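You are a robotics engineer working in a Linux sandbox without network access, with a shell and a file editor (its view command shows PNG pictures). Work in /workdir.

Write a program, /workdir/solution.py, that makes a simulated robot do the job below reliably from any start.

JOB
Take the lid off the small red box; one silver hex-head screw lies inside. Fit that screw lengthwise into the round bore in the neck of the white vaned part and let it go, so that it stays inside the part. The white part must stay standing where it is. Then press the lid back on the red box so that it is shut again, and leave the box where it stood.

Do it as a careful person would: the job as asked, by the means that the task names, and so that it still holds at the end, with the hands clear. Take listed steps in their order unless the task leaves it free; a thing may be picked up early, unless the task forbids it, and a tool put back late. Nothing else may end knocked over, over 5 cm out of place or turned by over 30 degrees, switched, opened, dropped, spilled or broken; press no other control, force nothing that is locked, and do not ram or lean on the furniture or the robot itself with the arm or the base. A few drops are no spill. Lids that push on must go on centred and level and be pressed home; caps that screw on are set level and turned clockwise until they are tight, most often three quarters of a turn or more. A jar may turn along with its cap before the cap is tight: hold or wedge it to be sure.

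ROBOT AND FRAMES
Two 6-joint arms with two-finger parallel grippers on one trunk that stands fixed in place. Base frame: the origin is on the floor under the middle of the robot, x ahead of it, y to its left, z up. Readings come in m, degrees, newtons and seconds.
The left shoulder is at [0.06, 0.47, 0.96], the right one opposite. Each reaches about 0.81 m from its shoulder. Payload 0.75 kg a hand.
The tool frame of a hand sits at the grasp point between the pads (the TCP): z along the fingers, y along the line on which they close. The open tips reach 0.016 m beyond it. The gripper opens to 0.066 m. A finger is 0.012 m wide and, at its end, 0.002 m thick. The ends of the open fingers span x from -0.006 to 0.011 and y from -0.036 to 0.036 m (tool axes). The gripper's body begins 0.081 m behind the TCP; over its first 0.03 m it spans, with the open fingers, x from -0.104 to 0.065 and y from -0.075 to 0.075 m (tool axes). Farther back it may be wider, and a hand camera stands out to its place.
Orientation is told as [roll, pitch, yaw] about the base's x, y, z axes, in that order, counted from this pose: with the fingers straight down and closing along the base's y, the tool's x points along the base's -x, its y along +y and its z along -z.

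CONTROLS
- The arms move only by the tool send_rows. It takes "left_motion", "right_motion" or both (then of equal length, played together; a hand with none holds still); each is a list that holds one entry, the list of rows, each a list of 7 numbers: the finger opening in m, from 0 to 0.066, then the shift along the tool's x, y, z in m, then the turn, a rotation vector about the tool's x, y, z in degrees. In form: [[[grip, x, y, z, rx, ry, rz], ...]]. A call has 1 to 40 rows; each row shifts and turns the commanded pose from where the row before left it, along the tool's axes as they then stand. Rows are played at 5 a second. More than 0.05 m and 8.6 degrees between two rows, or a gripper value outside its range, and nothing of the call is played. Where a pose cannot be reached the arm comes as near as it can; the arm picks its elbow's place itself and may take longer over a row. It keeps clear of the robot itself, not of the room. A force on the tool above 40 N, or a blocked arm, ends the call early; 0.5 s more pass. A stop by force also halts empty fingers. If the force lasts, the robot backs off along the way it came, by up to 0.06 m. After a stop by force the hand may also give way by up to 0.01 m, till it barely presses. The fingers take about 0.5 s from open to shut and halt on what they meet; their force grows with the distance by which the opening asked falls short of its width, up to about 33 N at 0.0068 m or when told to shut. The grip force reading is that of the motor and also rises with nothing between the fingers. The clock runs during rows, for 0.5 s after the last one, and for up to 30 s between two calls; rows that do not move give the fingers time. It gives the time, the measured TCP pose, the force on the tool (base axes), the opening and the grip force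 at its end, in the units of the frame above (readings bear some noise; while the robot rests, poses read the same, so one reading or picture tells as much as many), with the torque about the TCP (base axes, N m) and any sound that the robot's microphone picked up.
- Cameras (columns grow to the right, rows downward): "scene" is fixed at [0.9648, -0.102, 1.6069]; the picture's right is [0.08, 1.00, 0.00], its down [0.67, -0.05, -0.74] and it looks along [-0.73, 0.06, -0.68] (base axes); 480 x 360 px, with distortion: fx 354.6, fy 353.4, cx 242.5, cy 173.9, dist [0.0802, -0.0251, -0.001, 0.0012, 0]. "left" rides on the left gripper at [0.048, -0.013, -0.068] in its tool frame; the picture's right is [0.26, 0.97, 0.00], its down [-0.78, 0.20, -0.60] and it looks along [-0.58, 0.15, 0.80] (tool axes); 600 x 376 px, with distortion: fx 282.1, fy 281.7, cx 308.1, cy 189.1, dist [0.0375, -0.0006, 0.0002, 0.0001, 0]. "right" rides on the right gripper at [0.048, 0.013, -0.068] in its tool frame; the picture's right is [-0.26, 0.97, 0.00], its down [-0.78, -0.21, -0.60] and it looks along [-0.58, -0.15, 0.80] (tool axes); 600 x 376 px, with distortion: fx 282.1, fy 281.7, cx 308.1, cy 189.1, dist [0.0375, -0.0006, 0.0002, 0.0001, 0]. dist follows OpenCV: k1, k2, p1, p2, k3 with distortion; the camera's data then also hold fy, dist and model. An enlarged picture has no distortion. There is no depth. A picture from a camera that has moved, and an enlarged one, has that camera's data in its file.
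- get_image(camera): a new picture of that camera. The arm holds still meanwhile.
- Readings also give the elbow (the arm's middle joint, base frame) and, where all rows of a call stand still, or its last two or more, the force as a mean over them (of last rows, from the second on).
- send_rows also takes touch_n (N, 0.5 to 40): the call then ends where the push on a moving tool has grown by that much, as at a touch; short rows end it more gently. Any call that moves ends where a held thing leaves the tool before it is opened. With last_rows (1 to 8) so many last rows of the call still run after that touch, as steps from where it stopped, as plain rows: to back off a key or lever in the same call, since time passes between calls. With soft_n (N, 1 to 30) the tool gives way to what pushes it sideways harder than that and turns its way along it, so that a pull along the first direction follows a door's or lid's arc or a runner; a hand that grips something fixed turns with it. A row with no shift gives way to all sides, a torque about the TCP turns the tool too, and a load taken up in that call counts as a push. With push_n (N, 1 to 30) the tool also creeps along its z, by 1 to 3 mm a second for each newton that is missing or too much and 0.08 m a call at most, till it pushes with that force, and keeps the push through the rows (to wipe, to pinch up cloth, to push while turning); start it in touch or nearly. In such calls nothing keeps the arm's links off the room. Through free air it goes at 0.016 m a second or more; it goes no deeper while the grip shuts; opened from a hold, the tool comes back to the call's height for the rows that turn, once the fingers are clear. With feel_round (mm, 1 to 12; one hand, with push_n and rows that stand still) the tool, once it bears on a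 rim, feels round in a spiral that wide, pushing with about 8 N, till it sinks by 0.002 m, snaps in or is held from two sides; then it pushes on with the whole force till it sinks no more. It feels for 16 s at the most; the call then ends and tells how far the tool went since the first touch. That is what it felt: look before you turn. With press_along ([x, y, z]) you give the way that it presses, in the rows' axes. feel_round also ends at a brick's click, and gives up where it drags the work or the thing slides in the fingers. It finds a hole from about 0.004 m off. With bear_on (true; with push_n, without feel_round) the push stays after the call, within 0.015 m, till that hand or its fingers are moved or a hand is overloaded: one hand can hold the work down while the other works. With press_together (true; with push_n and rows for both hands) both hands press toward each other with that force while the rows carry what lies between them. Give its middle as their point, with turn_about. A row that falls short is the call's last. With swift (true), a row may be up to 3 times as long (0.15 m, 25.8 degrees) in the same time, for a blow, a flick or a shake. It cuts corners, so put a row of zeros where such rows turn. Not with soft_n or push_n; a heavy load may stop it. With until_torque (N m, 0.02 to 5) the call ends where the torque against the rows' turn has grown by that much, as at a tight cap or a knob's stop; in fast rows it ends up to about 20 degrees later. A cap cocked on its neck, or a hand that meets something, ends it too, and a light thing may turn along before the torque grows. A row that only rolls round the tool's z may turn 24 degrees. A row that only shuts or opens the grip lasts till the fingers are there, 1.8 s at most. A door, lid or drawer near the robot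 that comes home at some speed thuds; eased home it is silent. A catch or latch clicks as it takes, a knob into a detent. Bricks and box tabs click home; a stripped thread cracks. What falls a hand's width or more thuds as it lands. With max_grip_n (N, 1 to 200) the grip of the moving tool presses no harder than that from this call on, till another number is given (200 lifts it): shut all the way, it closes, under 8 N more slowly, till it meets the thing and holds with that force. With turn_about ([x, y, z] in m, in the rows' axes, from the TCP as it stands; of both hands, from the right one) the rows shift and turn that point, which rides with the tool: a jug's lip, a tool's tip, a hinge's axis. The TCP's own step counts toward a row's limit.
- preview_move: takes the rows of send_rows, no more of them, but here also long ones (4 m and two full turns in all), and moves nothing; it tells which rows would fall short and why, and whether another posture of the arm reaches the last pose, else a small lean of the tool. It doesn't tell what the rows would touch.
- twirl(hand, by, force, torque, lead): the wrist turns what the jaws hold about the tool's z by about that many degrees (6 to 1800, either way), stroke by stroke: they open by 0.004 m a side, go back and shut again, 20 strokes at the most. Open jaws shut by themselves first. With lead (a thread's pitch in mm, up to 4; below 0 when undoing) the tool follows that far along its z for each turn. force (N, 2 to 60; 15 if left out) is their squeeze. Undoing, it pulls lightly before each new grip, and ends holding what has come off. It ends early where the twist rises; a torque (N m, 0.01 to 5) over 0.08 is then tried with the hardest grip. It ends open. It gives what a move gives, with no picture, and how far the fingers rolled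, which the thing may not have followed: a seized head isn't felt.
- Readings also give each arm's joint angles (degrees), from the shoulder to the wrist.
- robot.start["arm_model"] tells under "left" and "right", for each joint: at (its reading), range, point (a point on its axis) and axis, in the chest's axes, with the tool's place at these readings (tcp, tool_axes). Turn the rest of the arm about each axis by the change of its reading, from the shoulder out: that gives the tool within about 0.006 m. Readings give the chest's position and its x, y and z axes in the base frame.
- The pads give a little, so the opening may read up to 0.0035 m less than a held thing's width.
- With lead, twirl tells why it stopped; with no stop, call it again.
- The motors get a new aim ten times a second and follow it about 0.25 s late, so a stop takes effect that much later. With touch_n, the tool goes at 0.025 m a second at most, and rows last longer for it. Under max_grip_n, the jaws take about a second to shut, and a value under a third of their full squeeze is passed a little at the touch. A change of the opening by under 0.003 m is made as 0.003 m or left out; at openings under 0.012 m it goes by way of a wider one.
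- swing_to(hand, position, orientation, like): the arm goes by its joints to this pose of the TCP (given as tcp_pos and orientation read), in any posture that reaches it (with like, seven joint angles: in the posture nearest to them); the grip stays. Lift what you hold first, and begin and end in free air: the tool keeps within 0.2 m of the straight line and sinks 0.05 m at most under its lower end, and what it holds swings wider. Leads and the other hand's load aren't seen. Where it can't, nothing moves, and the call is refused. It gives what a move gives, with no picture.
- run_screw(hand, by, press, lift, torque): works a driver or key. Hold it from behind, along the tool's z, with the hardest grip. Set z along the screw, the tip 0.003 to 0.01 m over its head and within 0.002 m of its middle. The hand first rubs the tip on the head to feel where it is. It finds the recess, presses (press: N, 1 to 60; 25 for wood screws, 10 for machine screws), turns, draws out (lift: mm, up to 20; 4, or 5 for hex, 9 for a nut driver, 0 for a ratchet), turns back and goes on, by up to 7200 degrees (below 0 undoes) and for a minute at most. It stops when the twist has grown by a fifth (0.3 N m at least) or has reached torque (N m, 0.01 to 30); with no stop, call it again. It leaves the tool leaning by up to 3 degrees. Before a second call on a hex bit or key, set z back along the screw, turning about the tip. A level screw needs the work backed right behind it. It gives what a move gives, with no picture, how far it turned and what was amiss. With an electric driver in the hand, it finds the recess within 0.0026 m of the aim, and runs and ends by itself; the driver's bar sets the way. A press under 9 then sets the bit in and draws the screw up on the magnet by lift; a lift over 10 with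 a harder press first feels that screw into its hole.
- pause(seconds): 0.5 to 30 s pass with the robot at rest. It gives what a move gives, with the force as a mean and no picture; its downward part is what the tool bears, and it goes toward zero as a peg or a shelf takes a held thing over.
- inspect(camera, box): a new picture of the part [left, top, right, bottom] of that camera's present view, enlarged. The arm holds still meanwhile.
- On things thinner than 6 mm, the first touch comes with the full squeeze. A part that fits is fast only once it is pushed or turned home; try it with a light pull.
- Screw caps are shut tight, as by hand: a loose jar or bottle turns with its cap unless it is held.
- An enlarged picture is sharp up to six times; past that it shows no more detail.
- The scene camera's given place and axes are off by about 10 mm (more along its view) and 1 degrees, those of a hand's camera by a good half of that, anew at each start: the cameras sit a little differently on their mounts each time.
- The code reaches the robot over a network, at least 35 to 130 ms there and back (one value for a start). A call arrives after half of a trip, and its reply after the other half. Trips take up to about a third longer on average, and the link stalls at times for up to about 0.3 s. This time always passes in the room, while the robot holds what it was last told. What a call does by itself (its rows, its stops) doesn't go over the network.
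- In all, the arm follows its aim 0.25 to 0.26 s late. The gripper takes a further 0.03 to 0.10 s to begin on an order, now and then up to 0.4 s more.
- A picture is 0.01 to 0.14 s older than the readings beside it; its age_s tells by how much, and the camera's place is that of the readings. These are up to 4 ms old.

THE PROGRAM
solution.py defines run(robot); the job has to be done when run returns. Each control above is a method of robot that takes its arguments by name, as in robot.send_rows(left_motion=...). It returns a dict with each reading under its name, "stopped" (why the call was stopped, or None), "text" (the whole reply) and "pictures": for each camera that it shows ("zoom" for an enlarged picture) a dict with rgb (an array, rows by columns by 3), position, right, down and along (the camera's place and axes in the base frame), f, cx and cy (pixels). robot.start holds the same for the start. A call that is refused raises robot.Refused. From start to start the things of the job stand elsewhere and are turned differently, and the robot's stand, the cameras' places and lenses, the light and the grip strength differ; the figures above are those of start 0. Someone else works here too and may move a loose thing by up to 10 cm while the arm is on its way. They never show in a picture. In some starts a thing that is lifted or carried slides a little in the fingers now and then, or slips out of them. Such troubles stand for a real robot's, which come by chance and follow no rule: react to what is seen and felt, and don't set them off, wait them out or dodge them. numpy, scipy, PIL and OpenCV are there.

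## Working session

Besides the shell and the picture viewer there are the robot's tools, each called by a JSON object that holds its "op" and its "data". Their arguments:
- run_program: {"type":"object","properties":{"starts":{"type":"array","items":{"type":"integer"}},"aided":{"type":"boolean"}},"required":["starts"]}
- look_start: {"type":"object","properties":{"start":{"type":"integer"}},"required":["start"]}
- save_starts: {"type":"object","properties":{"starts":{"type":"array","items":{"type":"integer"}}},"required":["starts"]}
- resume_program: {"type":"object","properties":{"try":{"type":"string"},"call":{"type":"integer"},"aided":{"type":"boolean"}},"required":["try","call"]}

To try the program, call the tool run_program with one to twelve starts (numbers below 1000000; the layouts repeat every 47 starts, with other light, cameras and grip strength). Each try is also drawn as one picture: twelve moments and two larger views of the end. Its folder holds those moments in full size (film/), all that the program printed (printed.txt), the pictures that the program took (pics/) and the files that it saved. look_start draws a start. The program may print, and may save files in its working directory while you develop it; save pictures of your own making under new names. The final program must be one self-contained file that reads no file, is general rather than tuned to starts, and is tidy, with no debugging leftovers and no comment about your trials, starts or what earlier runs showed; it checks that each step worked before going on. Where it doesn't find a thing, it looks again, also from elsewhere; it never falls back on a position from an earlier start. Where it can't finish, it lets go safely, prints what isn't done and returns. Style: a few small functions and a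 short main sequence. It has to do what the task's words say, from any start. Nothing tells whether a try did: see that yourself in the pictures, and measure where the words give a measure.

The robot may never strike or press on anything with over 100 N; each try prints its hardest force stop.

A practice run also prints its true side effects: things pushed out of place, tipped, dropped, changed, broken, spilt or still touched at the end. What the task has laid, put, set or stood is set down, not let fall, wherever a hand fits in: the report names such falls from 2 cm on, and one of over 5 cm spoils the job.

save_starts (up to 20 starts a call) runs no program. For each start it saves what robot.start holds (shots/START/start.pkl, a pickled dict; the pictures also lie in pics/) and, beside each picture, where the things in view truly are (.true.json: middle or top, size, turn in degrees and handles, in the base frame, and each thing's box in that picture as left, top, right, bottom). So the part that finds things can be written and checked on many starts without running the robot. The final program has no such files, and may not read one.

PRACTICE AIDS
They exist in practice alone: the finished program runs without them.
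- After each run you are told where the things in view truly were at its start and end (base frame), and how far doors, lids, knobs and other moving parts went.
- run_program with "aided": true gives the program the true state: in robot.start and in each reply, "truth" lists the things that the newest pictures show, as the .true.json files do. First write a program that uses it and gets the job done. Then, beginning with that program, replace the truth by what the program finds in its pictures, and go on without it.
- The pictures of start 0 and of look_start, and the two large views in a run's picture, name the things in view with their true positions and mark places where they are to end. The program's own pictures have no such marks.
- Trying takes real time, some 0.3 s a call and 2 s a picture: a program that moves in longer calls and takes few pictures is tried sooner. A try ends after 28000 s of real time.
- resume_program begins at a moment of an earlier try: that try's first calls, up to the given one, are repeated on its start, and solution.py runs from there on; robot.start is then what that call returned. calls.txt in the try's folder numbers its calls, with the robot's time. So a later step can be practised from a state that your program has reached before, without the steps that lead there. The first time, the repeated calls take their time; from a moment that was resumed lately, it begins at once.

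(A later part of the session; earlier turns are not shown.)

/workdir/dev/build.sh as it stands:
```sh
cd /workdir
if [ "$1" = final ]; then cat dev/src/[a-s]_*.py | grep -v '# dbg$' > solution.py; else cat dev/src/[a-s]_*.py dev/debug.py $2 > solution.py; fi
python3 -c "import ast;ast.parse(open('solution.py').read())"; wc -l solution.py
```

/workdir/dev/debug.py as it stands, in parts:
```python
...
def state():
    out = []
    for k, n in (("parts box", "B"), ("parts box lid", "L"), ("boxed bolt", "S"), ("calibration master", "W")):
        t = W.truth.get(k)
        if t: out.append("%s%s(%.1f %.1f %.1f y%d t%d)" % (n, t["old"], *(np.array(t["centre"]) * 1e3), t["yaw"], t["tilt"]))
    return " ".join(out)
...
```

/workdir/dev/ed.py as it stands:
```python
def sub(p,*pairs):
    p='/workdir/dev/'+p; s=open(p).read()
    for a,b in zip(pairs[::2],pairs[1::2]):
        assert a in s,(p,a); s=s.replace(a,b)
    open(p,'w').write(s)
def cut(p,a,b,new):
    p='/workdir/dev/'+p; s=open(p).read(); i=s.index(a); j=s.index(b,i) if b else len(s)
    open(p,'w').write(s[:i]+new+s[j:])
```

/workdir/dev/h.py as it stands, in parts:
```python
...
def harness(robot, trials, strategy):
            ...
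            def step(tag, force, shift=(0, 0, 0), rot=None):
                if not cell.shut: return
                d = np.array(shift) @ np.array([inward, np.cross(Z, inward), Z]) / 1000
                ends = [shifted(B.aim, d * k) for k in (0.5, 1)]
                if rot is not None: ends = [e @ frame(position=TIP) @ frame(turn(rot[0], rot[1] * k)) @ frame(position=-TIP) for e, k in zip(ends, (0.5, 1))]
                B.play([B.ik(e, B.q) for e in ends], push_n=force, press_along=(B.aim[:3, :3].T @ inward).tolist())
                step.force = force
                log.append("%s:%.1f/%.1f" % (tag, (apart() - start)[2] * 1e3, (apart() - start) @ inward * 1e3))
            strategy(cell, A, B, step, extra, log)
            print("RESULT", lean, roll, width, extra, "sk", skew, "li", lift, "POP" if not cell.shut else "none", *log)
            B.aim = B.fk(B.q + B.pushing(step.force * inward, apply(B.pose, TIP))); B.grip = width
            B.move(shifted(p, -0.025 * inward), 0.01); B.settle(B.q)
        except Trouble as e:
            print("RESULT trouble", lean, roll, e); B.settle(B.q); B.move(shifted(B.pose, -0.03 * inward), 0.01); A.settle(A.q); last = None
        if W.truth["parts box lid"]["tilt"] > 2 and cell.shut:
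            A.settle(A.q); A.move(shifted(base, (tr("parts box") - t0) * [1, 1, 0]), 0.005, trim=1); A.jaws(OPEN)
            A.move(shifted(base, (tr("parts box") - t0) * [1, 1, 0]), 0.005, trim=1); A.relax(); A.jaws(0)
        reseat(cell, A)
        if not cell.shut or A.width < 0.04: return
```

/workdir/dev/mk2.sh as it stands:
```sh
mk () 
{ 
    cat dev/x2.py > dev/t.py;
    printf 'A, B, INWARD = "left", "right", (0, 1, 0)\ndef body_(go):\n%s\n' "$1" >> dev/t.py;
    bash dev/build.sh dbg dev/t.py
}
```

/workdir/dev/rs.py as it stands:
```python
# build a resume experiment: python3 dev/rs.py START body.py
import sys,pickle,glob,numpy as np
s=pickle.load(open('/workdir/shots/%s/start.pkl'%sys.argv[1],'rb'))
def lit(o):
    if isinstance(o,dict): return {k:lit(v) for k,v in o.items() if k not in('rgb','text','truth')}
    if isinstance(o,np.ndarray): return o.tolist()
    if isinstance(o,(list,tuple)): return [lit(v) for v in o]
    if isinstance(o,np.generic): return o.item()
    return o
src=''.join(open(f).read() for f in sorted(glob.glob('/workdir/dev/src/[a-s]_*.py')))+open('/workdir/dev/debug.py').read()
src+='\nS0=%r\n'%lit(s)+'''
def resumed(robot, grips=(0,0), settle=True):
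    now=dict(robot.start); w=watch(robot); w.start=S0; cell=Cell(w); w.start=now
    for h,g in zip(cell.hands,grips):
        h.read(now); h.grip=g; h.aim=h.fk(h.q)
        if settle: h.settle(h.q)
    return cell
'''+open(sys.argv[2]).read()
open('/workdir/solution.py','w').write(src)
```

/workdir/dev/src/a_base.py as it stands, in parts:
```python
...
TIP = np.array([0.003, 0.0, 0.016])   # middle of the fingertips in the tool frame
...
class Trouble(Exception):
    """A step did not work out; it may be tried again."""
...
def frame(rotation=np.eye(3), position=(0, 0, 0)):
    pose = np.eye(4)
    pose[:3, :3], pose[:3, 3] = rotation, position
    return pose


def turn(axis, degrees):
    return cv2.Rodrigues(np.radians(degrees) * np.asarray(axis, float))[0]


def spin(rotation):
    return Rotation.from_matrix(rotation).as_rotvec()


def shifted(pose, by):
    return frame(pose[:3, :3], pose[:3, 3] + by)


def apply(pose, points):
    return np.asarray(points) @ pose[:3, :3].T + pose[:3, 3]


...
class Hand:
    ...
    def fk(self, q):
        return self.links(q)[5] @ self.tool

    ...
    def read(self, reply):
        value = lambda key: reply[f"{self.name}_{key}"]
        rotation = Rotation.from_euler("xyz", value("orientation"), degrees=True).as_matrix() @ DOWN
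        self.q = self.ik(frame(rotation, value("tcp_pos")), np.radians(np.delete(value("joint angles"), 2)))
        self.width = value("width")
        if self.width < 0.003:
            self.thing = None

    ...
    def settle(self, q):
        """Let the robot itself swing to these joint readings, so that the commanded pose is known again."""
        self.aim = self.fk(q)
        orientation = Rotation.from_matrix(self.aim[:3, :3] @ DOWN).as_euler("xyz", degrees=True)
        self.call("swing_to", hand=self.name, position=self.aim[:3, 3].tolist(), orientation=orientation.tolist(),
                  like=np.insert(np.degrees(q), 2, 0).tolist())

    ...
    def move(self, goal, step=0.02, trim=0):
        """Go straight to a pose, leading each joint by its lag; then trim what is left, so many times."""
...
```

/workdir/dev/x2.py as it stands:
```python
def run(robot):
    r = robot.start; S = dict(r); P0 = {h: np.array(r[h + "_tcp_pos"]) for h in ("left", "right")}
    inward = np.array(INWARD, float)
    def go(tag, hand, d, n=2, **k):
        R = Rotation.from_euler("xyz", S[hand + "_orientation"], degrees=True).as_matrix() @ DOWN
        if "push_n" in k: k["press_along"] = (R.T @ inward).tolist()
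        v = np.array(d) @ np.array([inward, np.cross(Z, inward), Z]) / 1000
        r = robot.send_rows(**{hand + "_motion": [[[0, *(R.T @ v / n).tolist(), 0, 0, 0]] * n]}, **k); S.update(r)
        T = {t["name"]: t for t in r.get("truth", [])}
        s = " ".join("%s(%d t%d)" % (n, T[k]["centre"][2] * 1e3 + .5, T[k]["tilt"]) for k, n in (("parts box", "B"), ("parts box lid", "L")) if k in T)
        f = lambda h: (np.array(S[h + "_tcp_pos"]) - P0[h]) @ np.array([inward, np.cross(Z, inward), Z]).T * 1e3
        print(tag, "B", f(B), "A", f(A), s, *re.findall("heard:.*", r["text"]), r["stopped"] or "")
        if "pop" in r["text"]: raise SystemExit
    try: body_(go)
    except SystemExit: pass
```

{"op": "run_program", "data": {"starts": [4,1], "aided": true}}

```text
start 4: the program ran to its end; ended at 478 s after 338 calls; force stops 0; side effects: red box/cap is still touched; picture: runs/104_start4/film.png
truly, at the start (base frame, m): parts box middle [0.43, -0.064, 0.802], turned -90.0 degrees; calibration master middle [0.486, 0.24, 0.86], turned 27.0 degrees; parts box lid middle [0.43, -0.064, 0.835], turned -90.0 degrees; wing nut middle [0.37, 0.286, 0.79], turned -90.0 degrees; data plug middle [0.6, 0.326, 1.226], turned -120.0 degrees; swirler casting middle [0.61, -0.085, 0.86], turned 170.0 degrees; green data cable middle [0.604, 0.391, 1.241]
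truly, at the end (base frame, m): parts box middle [0.422, -0.075, 0.815], turned -90.0 degrees; calibration master middle [0.486, 0.24, 0.86], turned 27.0 degrees; parts box lid middle [0.423, -0.074, 0.848], turned -90.0 degrees; swirler casting middle [0.61, -0.085, 0.86], turned 170.0 degrees; swirler casting middle [0.62, 0.055, 0.86], turned -170.0 degrees; wing nut middle [0.37, 0.286, 0.79], turned -90.0 degrees; blue component rack middle [0.785, -0.135, 0.83], turned -90.0 degrees; swirler casting middle [0.785, -0.258, 0.864], turned 180.0 degrees
.1/b0.0/z0/t1 a0.6/b0.3/z0/t1 a1.1/b0.3/z1/t1 a1.9/b0.2/z2/t2 a3.4/b0.3/z3/t2 a4.6/b0.5/z5/t2 a7.8/b0.6/z8/t3 a10.2/b0.6/z10/t3
RESULT 62 35 0 13 sk 15 li 0.003 none p:-4.4/-0.0 p:-7.3/0.2 p:-8.6/0.7 a0.2/b-0.1/z0/t1 a1.4/b0.1/z2/t1 a2.7/b0.2/z3/t2 a6.1/b0.3/z7/t2 a10.0/b0.3/z11/t2 a14.9/b0.3/z15/t2
   TEXT 152 heard: pop
RESULT 62 35 0 16 sk 15 li 0.003 POP p:1.3/1.2 p:5.5/1.1 p:5.0/1.5 a0.2/b0.0/z0/t0 a1.6/b0.3/z-1/t0
   TEXT 161 heard: snap
161 reseat True B(427.0 -70.0 802.0 y-91 t0) L(427.0 -70.0 835.0 y-91 t0) W(486.0 240.0 860.0 y27 t0)
RESULT 62 35 0 7 sk 15 li 0.003 none p:0.3/-0.2 p:5.4/0.2 p:6.3/0.0 a0.8/b0.5/z0/t1 a2.3/b1.1/z2/t1 a3.6/b1.4/z3/t1 a4.6/b1.5/z4/t2 a6.8/b1.7/z7/t2 a8.7/b2.1/z8/t2 a12.2/b2.2/z12/t2
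RESULT 62 35 0 11 sk 15 li 0.003 none p:0.6/0.9 p:7.2/1.1 p:7.4/0.8 a0.6/b-0.0/z0/t1 a1.5/b0.9/z1/t1 a3.2/b1.2/z3/t1 a7.1/b1.5/z7/t1 a9.8/b1.6/z9/t1 a13.9/b1.6/z13/t1
RESULT 62 35 0 4 sk 15 li 0.003 none p:0.6/0.2 p:0.8/0.3 p:0.8/0.2 a0.1/b-0.1/z0/t0 a0.6/b0.1/z0/t1 a3.7/b0.1/z3/t1 a4.8/b0.2/z4/t1 a6.3/b0.1/z6/t2 a8.6/b0.2/z8/t2 a11.0/b0.2/z11/t2 a12.3/b0.5/z12/t2
RESULT 62 35 0 6 sk 15 li 0.003 none p:-0.2/0.4 p:0.1/-0.1 p:0.2/-0.1 a0.4/b0.1/z0/t0 a0.8/b0.3/z1/t1 a1.5/b0.8/z2/t1 a2.5/b1.4/z3/t1 a5.6/b3.7/z6/t2 a7.1/b4.3/z7/t2 a8.0/b4.8/z8/t2 a9.0/b5.1/z9/t2
RESULT 62 35 0 8 sk 15 li 0.003 none p:-0.0/0.4 p:0.2/0.4 p:0.1/0.2 a0.1/b-0.1/z0/t0 a0.7/b-0.0/z0/t1 a1.0/b0.4/z1/t1 a2.4/b1.2/z2/t2 a5.5/b3.4/z5/t2 a6.5/b4.0/z6/t2 a9.8/b4.8/z9/t2 a10.9/b5.2/z11/t2
RESULT 62 35 0 10 sk 15 li 0.003 none p:0.2/-0.0 p:-0.4/0.2 p:-2.1/0.1 a0.3/b0.4/z0/t0 a1.0/b0.5/z1/t1 a1.4/b0.5/z1/t1 a3.0/b0.7/z3/t2 a4.4/b0.8/z4/t2 a5.6/b0.9/z6/t2 a8.6/b0.8/z9/t2 a10.9/b0.9/z11/t3
RESULT 62 35 0 13 sk 15 li 0.003 none p:-0.7/0.8 p:1.1/1.2 p:1.1/1.0 a0.4/b0.2/z1/t0 a1.5/b0.6/z2/t1 a1.8/b0.8/z2/t1 a3.7/b2.4/z4/t2 a5.6/b3.2/z6/t2 a6.3/b3.6/z7/t2 a7.5/b4.1/z8/t3 a11.3/b4.3/z12/t3
RESULT 62 35 0 16 sk 15 li 0.003 none p:0.0/0.9 p:1.8/1.0 p:1.4/0.8 a0.3/b0.4/z0/t1 a0.7/b0.5/z1/t1 a1.2/b0.6/z1/t1 a2.3/b1.2/z2/t2 a4.3/b2.3/z4/t2 a6.7/b2.6/z7/t2 a8.4/b3.1/z9/t3 a11.0/b3.4/z11/t3
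RESULT 62 35 0 7 sk 15 li 0.003 none p:-0.0/0.3 p:-0.0/0.2 p:0.4/0.5 a0.3/b0.2/z1/t1 a2.3/b1.4/z3/t0 a3.0/b1.9/z3/t0 a4.5/b2.8/z5/t0 a6.9/b4.3/z7/t0 a10.3/b4.7/z10/t1 a11.9/b5.0/z12/t1 a15.0/b5.3/z15/t1
RESULT 62 35 0 11 sk 15 li 0.003 none p:0.2/0.1 p:0.7/0.4 p:0.7/-0.2 a-0.0/b0.2/z0/t0 a1.1/b0.6/z0/t1 a1.4/b0.7/z1/t1 a2.7/b1.5/z2/t2 a4.4/b2.7/z4/t2 a5.6/b3.6/z5/t2 a10.0/b4.1/z10/t2 a11.1/b4.5/z11/t3

start 1: the program ran to its end; ended at 244 s after 111 calls; force stops 0; side effects: red box/cap is still touched; picture: runs/104_start1/film.png
truly, at the start (base frame, m): parts box middle [0.38, -0.11, 0.802], turned -90.0 degrees; calibration master middle [0.433, 0.131, 0.86], turned 160.0 degrees; parts box lid middle [0.38, -0.11, 0.835], turned -90.0 degrees; wing nut middle [0.32, 0.24, 0.79], turned -90.0 degrees; swirler casting middle [0.56, -0.135, 0.86], turned 170.0 degrees; swirler casting middle [0.57, 0.005, 0.86], turned -170.0 degrees
truly, at the end (base frame, m): parts box middle [0.398, -0.115, 0.802], turned -83.0 degrees; calibration master middle [0.433, 0.131, 0.86], turned 160.0 degrees; parts box lid middle [0.398, -0.116, 0.836], turned -87.0 degrees; swirler casting middle [0.56, -0.135, 0.86], turned 170.0 degrees; swirler casting middle [0.57, 0.005, 0.86], turned -170.0 degrees; wing nut middle [0.32, 0.24, 0.79], turned -90.0 degrees; blue component rack middle [0.735, -0.185, 0.83], turned -90.0 degrees; swirler casting middle [0.735, -0.308, 0.864], turned 180.0 degrees
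 20     route left 2
 23     route left 2
 26     route left 2
 29     route left 2
 33     route right 2
 35     route right 3
 44     route right 2
 46 calibrated 10 1.18 [ 1.1  0.2 -0.2 -2.2 -1.2 -0.4] [ 0.6 -0.   0.3 -2.3 -0.3  0.3]
 46    mouth [433.6 131.8 939.7] 0.41 0.95
 48   located box right [ 0.6 -0.5] -0.1 [ 0.  -0.   0.  -0.2  0.  -0. ] ('off', array([ 1.5, -2.6]))
 52   at handle right [-0.1 -0.3  0. ]
 54   gripped lid 0.049 B(380.0 -110.0 803.0 y-90 t0) L(380.0 -110.0 836.0 y-90 t0) W(433.0 131.0 860.0 y160 t0)
 56    mouth [435.4 128.7 938. ] 0.45 0.82
 56     route left 2
 59   located box left [-1.3  3.1] 0.8 [ 0.1  0.2  0.1  0.1 -0.   0.3] ('off', array([0.2, 0.5]))
 61     route left 2
   TEXT 73 heard: pop
   TEXT 73 stopped in row 2 (right hand): the held thing left the tool; the commanded pose is now the measured one
RESULT trouble 62 35 stopped in row 2 (right hand): the held thing left the tool; the commanded pose is now the measured one
   TEXT 74 stopped (right hand): the held thing left the tool; the commanded pose is now the measured one
 86 reseat False B(398.0 -115.0 802.0 y-83 t0) L(398.0 -116.0 837.0 y-87 t0) W(433.0 131.0 860.0 y160 t0)
 92 reseat False B(398.0 -115.0 802.0 y-83 t0) L(398.0 -116.0 837.0 y-87 t0) W(433.0 131.0 860.0 y160 t0)
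102 reseat False B(398.0 -115.0 802.0 y-83 t0) L(398.0 -116.0 837.0 y-87 t0) W(433.0 131.0 860.0 y160 t0)
111 reseat False B(398.0 -115.0 802.0 y-83 t0) L(398.0 -116.0 836.0 y-87 t0) W(433.0 131.0 860.0 y160 t0)
```

```bash
cd /workdir; for s in 4 1; do grep -E "RESULT|heard: pop|stopped" runs/104_start$s/printed.txt | cut -c1-215; echo; done
```

```text
RESULT 62 35 0 4 sk 15 li 0.003 none p:0.1/0.3 p:2.2/0.4 p:5.2/0.7 a0.6/b0.6/z0/t1 a1.3/b1.7/z1/t1 a5.3/b1.9/z5/t2 a8.1/b2.1/z8/t2 a11.9/b2.4/z12/t2 a14.4/b2.4/z14/t2
RESULT 62 35 0 6 sk 15 li 0.003 none p:-0.9/0.2 p:-1.0/0.2 p:-1.0/0.3 a0.5/b0.3/z0/t1 a0.7/b0.1/z1/t1 a1.7/b0.4/z2/t2 a3.8/b0.5/z4/t2 a5.0/b0.6/z5/t2 a7.7/b0.8/z7/t2 a11.0/b0.8/z11/t2 a13.6/b0.8/z14/t3
RESULT 62 35 0 8 sk 15 li 0.003 none p:-3.9/-0.1 p:-5.1/-0.1 p:-6.5/-0.0 a0.5/b0.3/z0/t1 a2.0/b0.5/z2/t1 a4.1/b0.5/z4/t1 a6.6/b0.6/z6/t1 a10.5/b0.6/z10/t1 a16.6/b0.5/z16/t1
RESULT 62 35 0 10 sk 15 li 0.003 none p:-3.7/0.6 p:-5.7/1.2 p:-7.1/1.2 a0.1/b0.0/z0/t1 a0.6/b0.3/z0/t1 a1.1/b0.3/z1/t1 a1.9/b0.2/z2/t2 a3.4/b0.3/z3/t2 a4.6/b0.5/z5/t2 a7.8/b0.6/z8/t3 a10.2/b0.6/z10/t3
RESULT 62 35 0 13 sk 15 li 0.003 none p:-4.4/-0.0 p:-7.3/0.2 p:-8.6/0.7 a0.2/b-0.1/z0/t1 a1.4/b0.1/z2/t1 a2.7/b0.2/z3/t2 a6.1/b0.3/z7/t2 a10.0/b0.3/z11/t2 a14.9/b0.3/z15/t2
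   TEXT 152 heard: pop
RESULT 62 35 0 16 sk 15 li 0.003 POP p:1.3/1.2 p:5.5/1.1 p:5.0/1.5 a0.2/b0.0/z0/t0 a1.6/b0.3/z-1/t0
RESULT 62 35 0 7 sk 15 li 0.003 none p:0.3/-0.2 p:5.4/0.2 p:6.3/0.0 a0.8/b0.5/z0/t1 a2.3/b1.1/z2/t1 a3.6/b1.4/z3/t1 a4.6/b1.5/z4/t2 a6.8/b1.7/z7/t2 a8.7/b2.1/z8/t2 a12.2/b2.2/z12/t2
RESULT 62 35 0 11 sk 15 li 0.003 none p:0.6/0.9 p:7.2/1.1 p:7.4/0.8 a0.6/b-0.0/z0/t1 a1.5/b0.9/z1/t1 a3.2/b1.2/z3/t1 a7.1/b1.5/z7/t1 a9.8/b1.6/z9/t1 a13.9/b1.6/z13/t1
RESULT 62 35 0 4 sk 15 li 0.003 none p:0.6/0.2 p:0.8/0.3 p:0.8/0.2 a0.1/b-0.1/z0/t0 a0.6/b0.1/z0/t1 a3.7/b0.1/z3/t1 a4.8/b0.2/z4/t1 a6.3/b0.1/z6/t2 a8.6/b0.2/z8/t2 a11.0/b0.2/z11/t2 a12.3/b0.5/z12/t2
RESULT 62 35 0 6 sk 15 li 0.003 none p:-0.2/0.4 p:0.1/-0.1 p:0.2/-0.1 a0.4/b0.1/z0/t0 a0.8/b0.3/z1/t1 a1.5/b0.8/z2/t1 a2.5/b1.4/z3/t1 a5.6/b3.7/z6/t2 a7.1/b4.3/z7/t2 a8.0/b4.8/z8/t2 a9.0/b5.1/z9/t2
RESULT 62 35 0 8 sk 15 li 0.003 none p:-0.0/0.4 p:0.2/0.4 p:0.1/0.2 a0.1/b-0.1/z0/t0 a0.7/b-0.0/z0/t1 a1.0/b0.4/z1/t1 a2.4/b1.2/z2/t2 a5.5/b3.4/z5/t2 a6.5/b4.0/z6/t2 a9.8/b4.8/z9/t2 a10.9/b5.2/z11/t2
RESULT 62 35 0 10 sk 15 li 0.003 none p:0.2/-0.0 p:-0.4/0.2 p:-2.1/0.1 a0.3/b0.4/z0/t0 a1.0/b0.5/z1/t1 a1.4/b0.5/z1/t1 a3.0/b0.7/z3/t2 a4.4/b0.8/z4/t2 a5.6/b0.9/z6/t2 a8.6/b0.8/z9/t2 a10.9/b0.9/z11/t3
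RESULT 62 35 0 13 sk 15 li 0.003 none p:-0.7/0.8 p:1.1/1.2 p:1.1/1.0 a0.4/b0.2/z1/t0 a1.5/b0.6/z2/t1 a1.8/b0.8/z2/t1 a3.7/b2.4/z4/t2 a5.6/b3.2/z6/t2 a6.3/b3.6/z7/t2 a7.5/b4.1/z8/t3 a11.3/b4.3/z12/t3
RESULT 62 35 0 16 sk 15 li 0.003 none p:0.0/0.9 p:1.8/1.0 p:1.4/0.8 a0.3/b0.4/z0/t1 a0.7/b0.5/z1/t1 a1.2/b0.6/z1/t1 a2.3/b1.2/z2/t2 a4.3/b2.3/z4/t2 a6.7/b2.6/z7/t2 a8.4/b3.1/z9/t3 a11.0/b3.4/z11/t3
RESULT 62 35 0 7 sk 15 li 0.003 none p:-0.0/0.3 p:-0.0/0.2 p:0.4/0.5 a0.3/b0.2/z1/t1 a2.3/b1.4/z3/t0 a3.0/b1.9/z3/t0 a4.5/b2.8/z5/t0 a6.9/b4.3/z7/t0 a10.3/b4.7/z10/t1 a11.9/b5.0/z12/t1 a15.0/b5.3/z15/t1
RESULT 62 35 0 11 sk 15 li 0.003 none p:0.2/0.1 p:0.7/0.4 p:0.7/-0.2 a-0.0/b0.2/z0/t0 a1.1/b0.6/z0/t1 a1.4/b0.7/z1/t1 a2.7/b1.5/z2/t2 a4.4/b2.7/z4/t2 a5.6/b3.6/z5/t2 a10.0/b4.1/z10/t2 a11.1/b4.5/z11/t3

   TEXT 73 heard: pop
   TEXT 73 stopped in row 2 (right hand): the held thing left the tool; the commanded pose is now the measured one
RESULT trouble 62 35 stopped in row 2 (right hand): the held thing left the tool; the commanded pose is now the measured one
   TEXT 74 stopped (right hand): the held thing left the tool; the commanded pose is now the measured one
```

```bash
cd /workdir; sed -n 59,76p runs/104_start1/calls.txt | tr '\n' ';'; ls runs/104_start1/film; cat > dev/t.py <<'EOF'
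def run(robot):
    cell = resumed(robot, (0, 0), False); B, A = cell.hands
    print(np.array(robot.start["left_tcp_pos"]) * 1e3, np.array(robot.start["right_tcp_pos"]) * 1e3, robot.start["left_contact_force"], robot.start["right_contact_force"], state())
    W.get_image(camera="left"); W.inspect(camera="left", box=[200, 60, 440, 240]); W.get_image(camera="right")
EOF
python3 dev/rs.py 1 dev/t.py
```

```text
59 183.9 s get_image;60 185.5 s send_rows;61 186.4 s send_rows;62 194.0 s send_rows;63 195.1 s send_rows;64 195.8 s send_rows;65 197.0 s send_rows;66 197.8 s send_rows;67 198.8 s send_rows;68 199.7 s send_rows;69 200.7 s send_rows;70 201.7 s send_rows;71 202.6 s send_rows;72 203.6 s send_rows;73 205.7 s send_rows;74 206.4 s swing_to;75 207.8 s send_rows;76 208.6 s swing_to;00_0s.png
01_15s.png
02_37s.png
03_53s.png
04_71s.png
05_96s.png
06_114s.png
07_152s.png
08_173s.png
09_194s.png
10_229s.png
11_244s.png
```

{"op": "resume_program", "data": {"try": "104_start1", "call": 72, "aided": true}}

```text
start 1: the program ran to its end; ended at 204 s after 3 calls; force stops 0; side effects: red box is still touched; red box/cap is still touched; picture: runs/105_start1/film.png
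truly, at the start (base frame, m): parts box middle [0.38, -0.11, 0.802], turned -90.0 degrees; calibration master middle [0.433, 0.131, 0.86], turned 160.0 degrees; parts box lid middle [0.38, -0.11, 0.835], turned -90.0 degrees; wing nut middle [0.32, 0.24, 0.79], turned -90.0 degrees; swirler casting middle [0.56, -0.135, 0.86], turned 170.0 degrees; swirler casting middle [0.57, 0.005, 0.86], turned -170.0 degrees
truly, at the end (base frame, m): parts box middle [0.384, -0.115, 0.811], turned -90.0 degrees; calibration master middle [0.433, 0.131, 0.86], turned 160.0 degrees; parts box lid middle [0.384, -0.115, 0.844], turned -90.0 degrees; swirler casting middle [0.56, -0.135, 0.86], turned 170.0 degrees; swirler casting middle [0.57, 0.005, 0.86], turned -170.0 degrees; wing nut middle [0.32, 0.24, 0.79], turned -90.0 degrees; blue component rack middle [0.735, -0.185, 0.83], turned -90.0 degrees; swirler casting middle [0.735, -0.308, 0.864], turned 180.0 degrees
[388.8 -37.1 826.1] [ 386.3 -115.3  862.8] [-4.0, 11.8, 0.0] [0.4, -5.0, -10.0] B(384.0 -115.0 811.0 y-90 t1) L(384.0 -115.0 844.0 y-90 t1) W(433.0 131.0 860.0 y160 t0)
   TEXT 2 2.10 times; it has an f, cx and cy of its own
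```

```bash
cd /workdir; ls runs/105_start1/pics; python3 -c "
import cv2,glob,numpy as np
fs=sorted(glob.glob('runs/105_start1/pics/*.png'))[-3:]
ims=[cv2.imread(f) for f in fs]; ims=[cv2.resize(i,(int(i.shape[1]*450/i.shape[0]),450)) for i in ims]
im=np.hstack(ims[:2]); im=np.clip(255*(im/255.)**0.6,0,255).astype('uint8'); cv2.imwrite('dev/v.png',im); print(fs)"
```

```text
095_left.json
095_left.png
096_zoom.json
096_zoom.png
097_right.json
097_right.png
['runs/105_start1/pics/095_left.png', 'runs/105_start1/pics/096_zoom.png', 'runs/105_start1/pics/097_right.png']
```

View /workdir/dev/v.png

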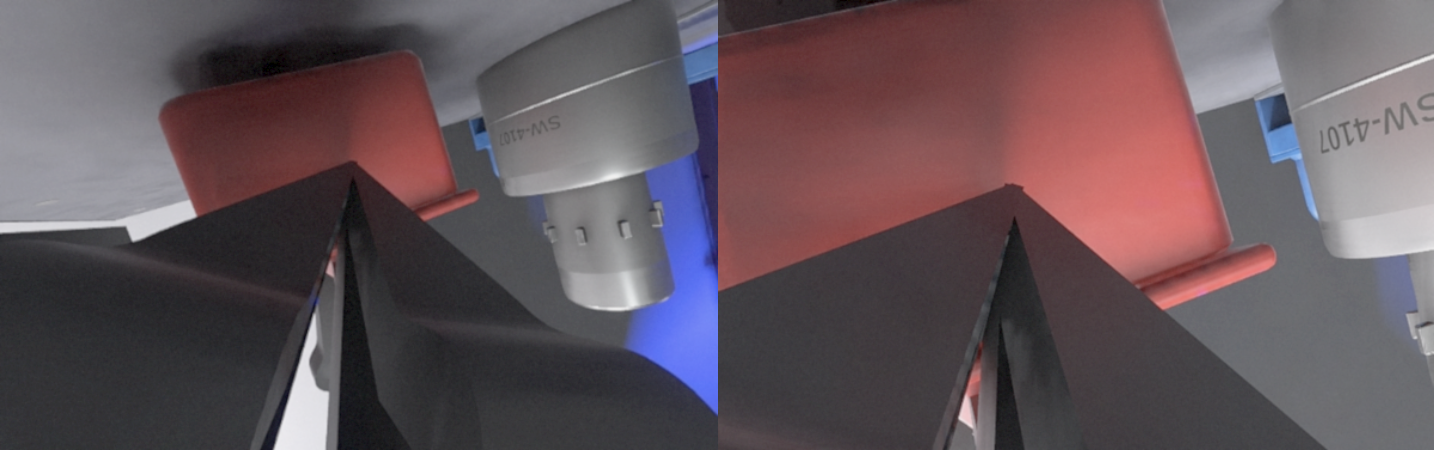

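```bash
cd /workdir; . dev/mk2.sh; mk '    for i in range(24): go("A", A, (0, 0, 0.7), 1)'; sed -i 's/A, B, INWARD = "left", "right", (0, 1, 0)/A, B, INWARD = "right", "left", (0, -1, 0)/' solution.py dev/mk2.sh
```

```text
1426 solution.py
```

{"op": "resume_program", "data": {"try": "104_start1", "call": 72, "aided": true}}

```text
start 1: the program ran to its end; ended at 209 s after 6 calls; force stops 0; side effects: none; picture: runs/106_start1/film.png
truly, at the start (base frame, m): parts box middle [0.38, -0.11, 0.802], turned -90.0 degrees; calibration master middle [0.433, 0.131, 0.86], turned 160.0 degrees; parts box lid middle [0.38, -0.11, 0.835], turned -90.0 degrees; wing nut middle [0.32, 0.24, 0.79], turned -90.0 degrees; swirler casting middle [0.56, -0.135, 0.86], turned 170.0 degrees; swirler casting middle [0.57, 0.005, 0.86], turned -170.0 degrees
truly, at the end (base frame, m): parts box middle [0.383, -0.121, 0.802], turned -89.0 degrees; calibration master middle [0.433, 0.131, 0.86], turned 160.0 degrees; parts box lid middle [0.388, -0.114, 0.835], turned -86.0 degrees; swirler casting middle [0.56, -0.135, 0.86], turned 170.0 degrees; swirler casting middle [0.57, 0.005, 0.86], turned -170.0 degrees; wing nut middle [0.32, 0.24, 0.79], turned -90.0 degrees; blue component rack middle [0.735, -0.185, 0.83], turned -90.0 degrees
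A B [0.2 0.1 0.2] A [ 0.1 -0.1  1.4] B(812 t1) L(845 t1) 
A B [0.4 0.1 0.3] A [0.1 0.  1.8] B(813 t1) L(846 t1) 
A B [0.5 0.2 0.5] A [0.2 0.  2.3] B(813 t1) L(846 t1) 
A B [0.4 0.2 0.6] A [0.3 0.  2.7] B(813 t1) L(846 t1) 
A B [0.5 0.3 0.7] A [ 0.6 -0.2  3.2] B(814 t1) L(847 t1) 
A B [ 1.8 -4.1 -2.5] A [-4.5 -0.7 20.4] B(802 t0) L(835 t1) heard: pop stopped in row 1 (right hand): the held thing left the tool; the commanded pose is now the measured one
```

```bash
cd /workdir; . dev/mk2.sh; mk '    go("B", B, (-25, 0, 0), 3)
    for i in range(8): go("A", A, (0, 0, 2.5), 1)'
```

```text
1427 solution.py
```

{"op": "resume_program", "data": {"try": "104_start1", "call": 72, "aided": true}}

```text
start 1: the program ran to its end; ended at 212 s after 9 calls; force stops 0; side effects: none; picture: runs/107_start1/film.png
truly, at the start (base frame, m): parts box middle [0.38, -0.11, 0.802], turned -90.0 degrees; calibration master middle [0.433, 0.131, 0.86], turned 160.0 degrees; parts box lid middle [0.38, -0.11, 0.835], turned -90.0 degrees; wing nut middle [0.32, 0.24, 0.79], turned -90.0 degrees; swirler casting middle [0.56, -0.135, 0.86], turned 170.0 degrees; swirler casting middle [0.57, 0.005, 0.86], turned -170.0 degrees
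truly, at the end (base frame, m): parts box middle [0.382, -0.112, 0.802], turned -90.0 degrees; calibration master middle [0.433, 0.131, 0.86], turned 160.0 degrees; parts box lid middle [0.382, -0.112, 0.835], turned -90.0 degrees; swirler casting middle [0.56, -0.135, 0.86], turned 170.0 degrees; swirler casting middle [0.57, 0.005, 0.86], turned -170.0 degrees; wing nut middle [0.32, 0.24, 0.79], turned -90.0 degrees; blue component rack middle [0.735, -0.185, 0.83], turned -90.0 degrees
B B [-17.4  -4.8  -6.5] A [-3.4 -2.3  1.4] B(812 t1) L(845 t1) 
A B [-18.1  -5.2  -6.7] A [-4.2 -1.7  3.4] B(814 t0) L(847 t0) 
A B [-18.4  -5.2  -6.6] A [-5.2 -1.7 10.8] B(802 t0) L(835 t0) stopped in row 1 (right hand): the held thing left the tool; the commanded pose is now the measured one
A B [-18.4  -5.3  -6.6] A [-4.8 -2.1 10.9] B(802 t0) L(835 t0) 
A B [-18.4  -5.3  -6.6] A [-4.8 -2.  11. ] B(802 t0) L(835 t0) 
A B [-18.4  -5.3  -6.6] A [-4.5 -2.8 11.2] B(802 t0) L(835 t0) 
A B [-18.5  -5.4  -6.7] A [-3.5 -3.3 11.5] B(802 t0) L(835 t0) 
A B [-18.5  -5.4  -6.7] A [-3.4 -3.6 12.5] B(802 t0) L(835 t0) 
A B [-18.5  -5.4  -6.7] A [-2.7 -4.1 13. ] B(802 t0) L(835 t0)
```

```bash
cd /workdir; cat > dev/t1.py <<'EOF'
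def strategy(cell, A, B, step, kind, log):
    for f in (5, 8, 9): step("u", f, (0, 0, 4))
    inward, w0 = step.inward, B.grip
    low = TIP - np.sign(B.aim[2, 1]) * w0 / 2 * Y
    for call in range(4):
        if not cell.shut: return
        base, rows, last = B.aim, [], B.aim
        for k in (1, 2, 1, 0, -1, -2, -1, 0):
            s, g = k / 2, w0
            about = lambda R: base @ frame(position=low) @ frame(R) @ frame(position=-low)
            if kind == "side": p = shifted(base, 0.018 * s * np.cross(Z, inward))
            if kind == "updown": p = shifted(base, 0.016 * s * Z)
            if kind == "roll": p = about(turn(Z, 15 * s))
            if kind == "pitch": p = about(turn(base[:3, :3].T @ np.cross(Z, inward), 7 * s))
            if kind == "grip": p, g = base, w0 - 0.008 * (k + 1) if k > 0 else w0 + 0.002 * (k < 0)
            if kind == "peck": p = shifted(base, 0.01 * (s - abs(s) / 2) * inward)
            d, last = inv(last) @ p, p
            rows.append([g, *d[:3, 3].tolist(), *np.degrees(spin(d[:3, :3])).tolist()])
        opt = {} if kind == "peck" else dict(push_n=9, press_along=(base[:3, :3].T @ inward).tolist())
        r = cell.call("send_rows", **{B.name + "_motion": [rows]}, **opt)
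        log.append("W%.1f" % ((apply(B.pose, TIP) - apply(A.pose, TIP) - step.start)[2] * 1e3))
        if r["stopped"]: B.aim = B.fk(B.q); raise Trouble(r["stopped"])
def run(robot):
    kinds = ["side", "updown", "roll", "pitch", "grip", "peck"]
    harness(robot, [(70, 90, 0.026, 0.038, k) for k in kinds * 4], strategy)
EOF
python3 - <<'EOF'
exec(open('/workdir/dev/ed.py').read())
sub('h.py','''            strategy(cell''','''            step.inward, step.start = inward, start
            strategy(cell''',
'''            B.move(shifted(p, -0.025 * inward), 0.01); B.settle(B.q)
''','''            was = cell.shut; B.move(shifted(p, -0.025 * inward), 0.01); B.settle(B.q)
            if was and not cell.shut: print("RESULT pop in retreat")
''')
EOF
cat dev/h.py dev/t1.py > dev/t.py; bash dev/build.sh dbg dev/t.py
```

```text
1492 solution.py
```

{"op": "run_program", "data": {"starts": [4,0], "aided": true}}

```text
start 4: the program ran to its end; ended at 261 s after 133 calls; force stops 0; side effects: red box/cap is still touched; picture: runs/108_start4/film.png
truly, at the start (base frame, m): parts box middle [0.43, -0.064, 0.802], turned -90.0 degrees; calibration master middle [0.486, 0.24, 0.86], turned 27.0 degrees; parts box lid middle [0.43, -0.064, 0.835], turned -90.0 degrees; wing nut middle [0.37, 0.286, 0.79], turned -90.0 degrees; data plug middle [0.6, 0.326, 1.226], turned -120.0 degrees; swirler casting middle [0.61, -0.085, 0.86], turned 170.0 degrees; green data cable middle [0.604, 0.391, 1.241]
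truly, at the end (base frame, m): parts box middle [0.442, -0.086, 0.802], turned -84.0 degrees; calibration master middle [0.486, 0.24, 0.86], turned 27.0 degrees; parts box lid middle [0.442, -0.086, 0.836], turned -84.0 degrees; swirler casting middle [0.61, -0.085, 0.86], turned 170.0 degrees; swirler casting middle [0.62, 0.055, 0.86], turned -170.0 degrees; wing nut middle [0.37, 0.286, 0.79], turned -90.0 degrees; blue component rack middle [0.785, -0.135, 0.83], turned -90.0 degrees; swirler casting middle [0.785, -0.258, 0.864], turned 180.0 degrees
 23     route left 3
 26     route left 2
 39     route right 2
 43 calibrated 10 0.95 [ 0.5  0.   0.3 -2.3  0.2  0.2] [ 1.7  0.5 -0.2 -2.8 -1.3 -1.4]
 43    mouth [483.2 245.5 937.4] 0.43 0.81
 45   located box right [-1.5  0.1] 0.1 [ 0.1 -0.2  0.   0.2  0.2  0. ] ('off', array([-2.3,  4. ]))
 50   at handle right [-0.6 -0.8 -0.4]
 52   gripped lid 0.049 B(428.0 -64.0 803.0 y-90 t0) L(429.0 -64.0 836.0 y-90 t0) W(486.0 240.0 860.0 y27 t0)
 54    mouth [486.  245.9 936.1] 0.29 0.6
 54     route left 3
 57   located box left [-1.3  1.5] -1.4 [ 0.1  0.1  0.  -0.3  0.3 -0.3] ('off', array([-2.6,  4.5]))
   TEXT 67 heard: pop
RESULT 70 90 0.026 side sk 15 li 0.003 POP u:-1.5/0.0 u:0.8/1.1 u:3.9/5.1
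 76 reseat False B(432.0 -71.0 802.0 y-90 t0) L(432.0 -70.0 836.0 y-90 t0) W(486.0 240.0 860.0 y27 t0)
   TEXT 77 heard: snap
 84 reseat True B(434.0 -70.0 802.0 y-87 t0) L(434.0 -70.0 835.0 y-88 t0) W(486.0 240.0 860.0 y27 t0)
   TEXT 94 heard: pop
RESULT 70 90 0.026 updown sk 15 li 0.003 POP u:-1.1/2.3 u:1.5/2.4 u:4.8/2.6 W7.3 W4.4
106 reseat False B(445.0 -85.0 802.0 y-84 t0) L(447.0 -86.0 836.0 y-84 t0) W(486.0 240.0 860.0 y27 t0)
116 reseat False B(444.0 -85.0 802.0 y-84 t0) L(447.0 -84.0 835.0 y-84 t0) W(486.0 240.0 860.0 y27 t0)
126 reseat False B(443.0 -86.0 802.0 y-84 t0) L(443.0 -86.0 836.0 y-84 t0) W(486.0 240.0 860.0 y27 t0)
133 reseat False B(442.0 -86.0 802.0 y-84 t0) L(442.0 -86.0 836.0 y-84 t0) W(486.0 240.0 860.0 y27 t0)

start 0: the program crashed; ended at 298 s after 141 calls; force stops 2, the hardest at 40 N; side effects: red box/cap is still touched; picture: runs/108_start0/film.png
truly, at the start (base frame, m): parts box middle [0.43, 0.073, 0.802], turned -90.0 degrees; calibration master middle [0.367, 0.327, 0.86], turned 79.0 degrees; parts box lid middle [0.43, 0.073, 0.835], turned -90.0 degrees; wing nut middle [0.37, 0.423, 0.79], turned -90.0 degrees
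truly, at the end (base frame, m): parts box middle [0.446, 0.032, 0.802], turned -92.0 degrees; boxed bolt middle [0.448, 0.049, 0.793], turned -94.0 degrees; calibration master middle [0.367, 0.327, 0.86], turned 79.0 degrees; parts box lid middle [0.447, 0.039, 0.836], turned -92.0 degrees; swirler casting middle [0.62, 0.055, 0.86], turned -170.0 degrees; swirler casting middle [0.617, -0.08, 0.86], turned 166.0 degrees; blue component rack middle [0.785, -0.135, 0.83], turned -90.0 degrees; wing nut middle [0.37, 0.423, 0.79], turned -90.0 degrees
 y-90 t0) W(367.0 327.0 860.0 y79 t0)
 54     route right 3
 57   located box right [2.6 1.7] 0.0 [ 0.   0.   0.1  0.1 -0.2  0. ] ('off', array([-3.8,  1.3]))
   TEXT 68 heard: pop
RESULT 70 90 0.026 side sk 0 li 0.003 POP u:1.9/0.6 u:4.5/0.5 u:4.9/0.9 W-4.2
   TEXT 78 heard: snap
 78 reseat True B(435.0 100.0 802.0 y-89 t0) L(435.0 100.0 835.0 y-89 t0) W(367.0 327.0 860.0 y79 t0)
   TEXT 90 stopped in row 6 (right hand): the force on the tool passed its limit at 40 N (the readings are from after the stop); the commanded pose is now the measured one
RESULT trouble 70 90 stopped in row 6 (right hand): the force on the tool passed its limit at 40 N (the readings are from after the stop); the commanded pose is now the measured one
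RESULT 70 90 0.026 roll sk 0 li 0.003 none u:2.2/0.7 u:5.1/0.7 u:6.7/0.9 W6.9 W6.5 W4.7 W3.8
RESULT 70 90 0.026 pitch sk 0 li 0.003 none u:2.8/0.3 u:4.7/0.7 u:6.3/1.3 W-7.0 W-4.1 W-4.1 W-4.8
   TEXT 132 heard: pop
RESULT 70 90 0.026 grip sk 0 li 0.003 POP u:1.5/0.7 u:2.8/0.8 u:4.9/1.1 W5.8 W-3.5
   TEXT 141 stopped in row 1 (left hand): the force on the tool passed its limit at 40 N (the readings are from after the stop); the commanded pose is now the measured one
Traceback (most recent call last):
  File "solution.py", line 1492, in run
    harness(robot, [(70, 90, 0.026, 0.038, k) for k in kinds * 4], strategy)
    ~~~~~~~^^^^^^^^^^^^^^^^^^^^^^^^^^^^^^^^^^^^^^^^^^^^^^^^^^^^^^^^^^^^^^^^^
  File "solution.py", line 1466, in harness
    reseat(cell, A)
    ~~~~~~^^^^^^^^^
  File "solution.py", line 1416, in reseat
    A.move(shifted(frame(turn(Z, yaw) @ A.pose[:3, :3], A.pose[:3, 3]), (tr("parts box") - tr("parts box lid")) * [1, 1, 0]), 0.004, trim=2)
    ~~~~~~^^^^^^^^^^^^^^^^^^^^^^^^^^^^^^^^^^^^^^^^^^^^^^^^^^^^^^^^^^^^^^^^^^^^^^^^^^^^^^^^^^^^^^^^^^^^^^^^^^^^^^^^^^^^^^^^^^^^^^^^^^^^^^^^^^
  File "solution.py", line 231, in move
    self.play([np.where(np.abs(miss) > 5e-4, q + lead, self.q + lag)])
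    ~~~~~~~~~^^^^^^^^^^^^^^^^^^^^^^^^^^^^^^^^^^^^^^^^^^^^^^^^^^^^^^^^^
  File "solution.py", line 212, in play
    raise Trouble(reply["stopped"])
<run_path>.Trouble: stopped in row 1 (left hand): the force on the tool passed its limit at 40 N (the readings are from after the stop); the commanded pose is now the measured one
```

```bash
cd /workdir; for s in 4 0; do grep -E "RESULT|stopped" runs/108_start$s/printed.txt | cut -c8-140; echo; done
```

```text
70 90 0.026 side sk 15 li 0.003 POP u:-1.5/0.0 u:0.8/1.1 u:3.9/5.1
70 90 0.026 updown sk 15 li 0.003 POP u:-1.1/2.3 u:1.5/2.4 u:4.8/2.6 W7.3 W4.4

70 90 0.026 side sk 0 li 0.003 POP u:1.9/0.6 u:4.5/0.5 u:4.9/0.9 W-4.2
 90 stopped in row 6 (right hand): the force on the tool passed its limit at 40 N (the readings are from after the stop); the command
trouble 70 90 stopped in row 6 (right hand): the force on the tool passed its limit at 40 N (the readings are from after the stop); t
70 90 0.026 roll sk 0 li 0.003 none u:2.2/0.7 u:5.1/0.7 u:6.7/0.9 W6.9 W6.5 W4.7 W3.8
70 90 0.026 pitch sk 0 li 0.003 none u:2.8/0.3 u:4.7/0.7 u:6.3/1.3 W-7.0 W-4.1 W-4.1 W-4.8
70 90 0.026 grip sk 0 li 0.003 POP u:1.5/0.7 u:2.8/0.8 u:4.9/1.1 W5.8 W-3.5
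 141 stopped in row 1 (left hand): the force on the tool passed its limit at 40 N (the readings are from after the stop); the command
se Trouble(reply["stopped"])
th>.Trouble: stopped in row 1 (left hand): the force on the tool passed its limit at 40 N (the readings are from after the stop); the
```

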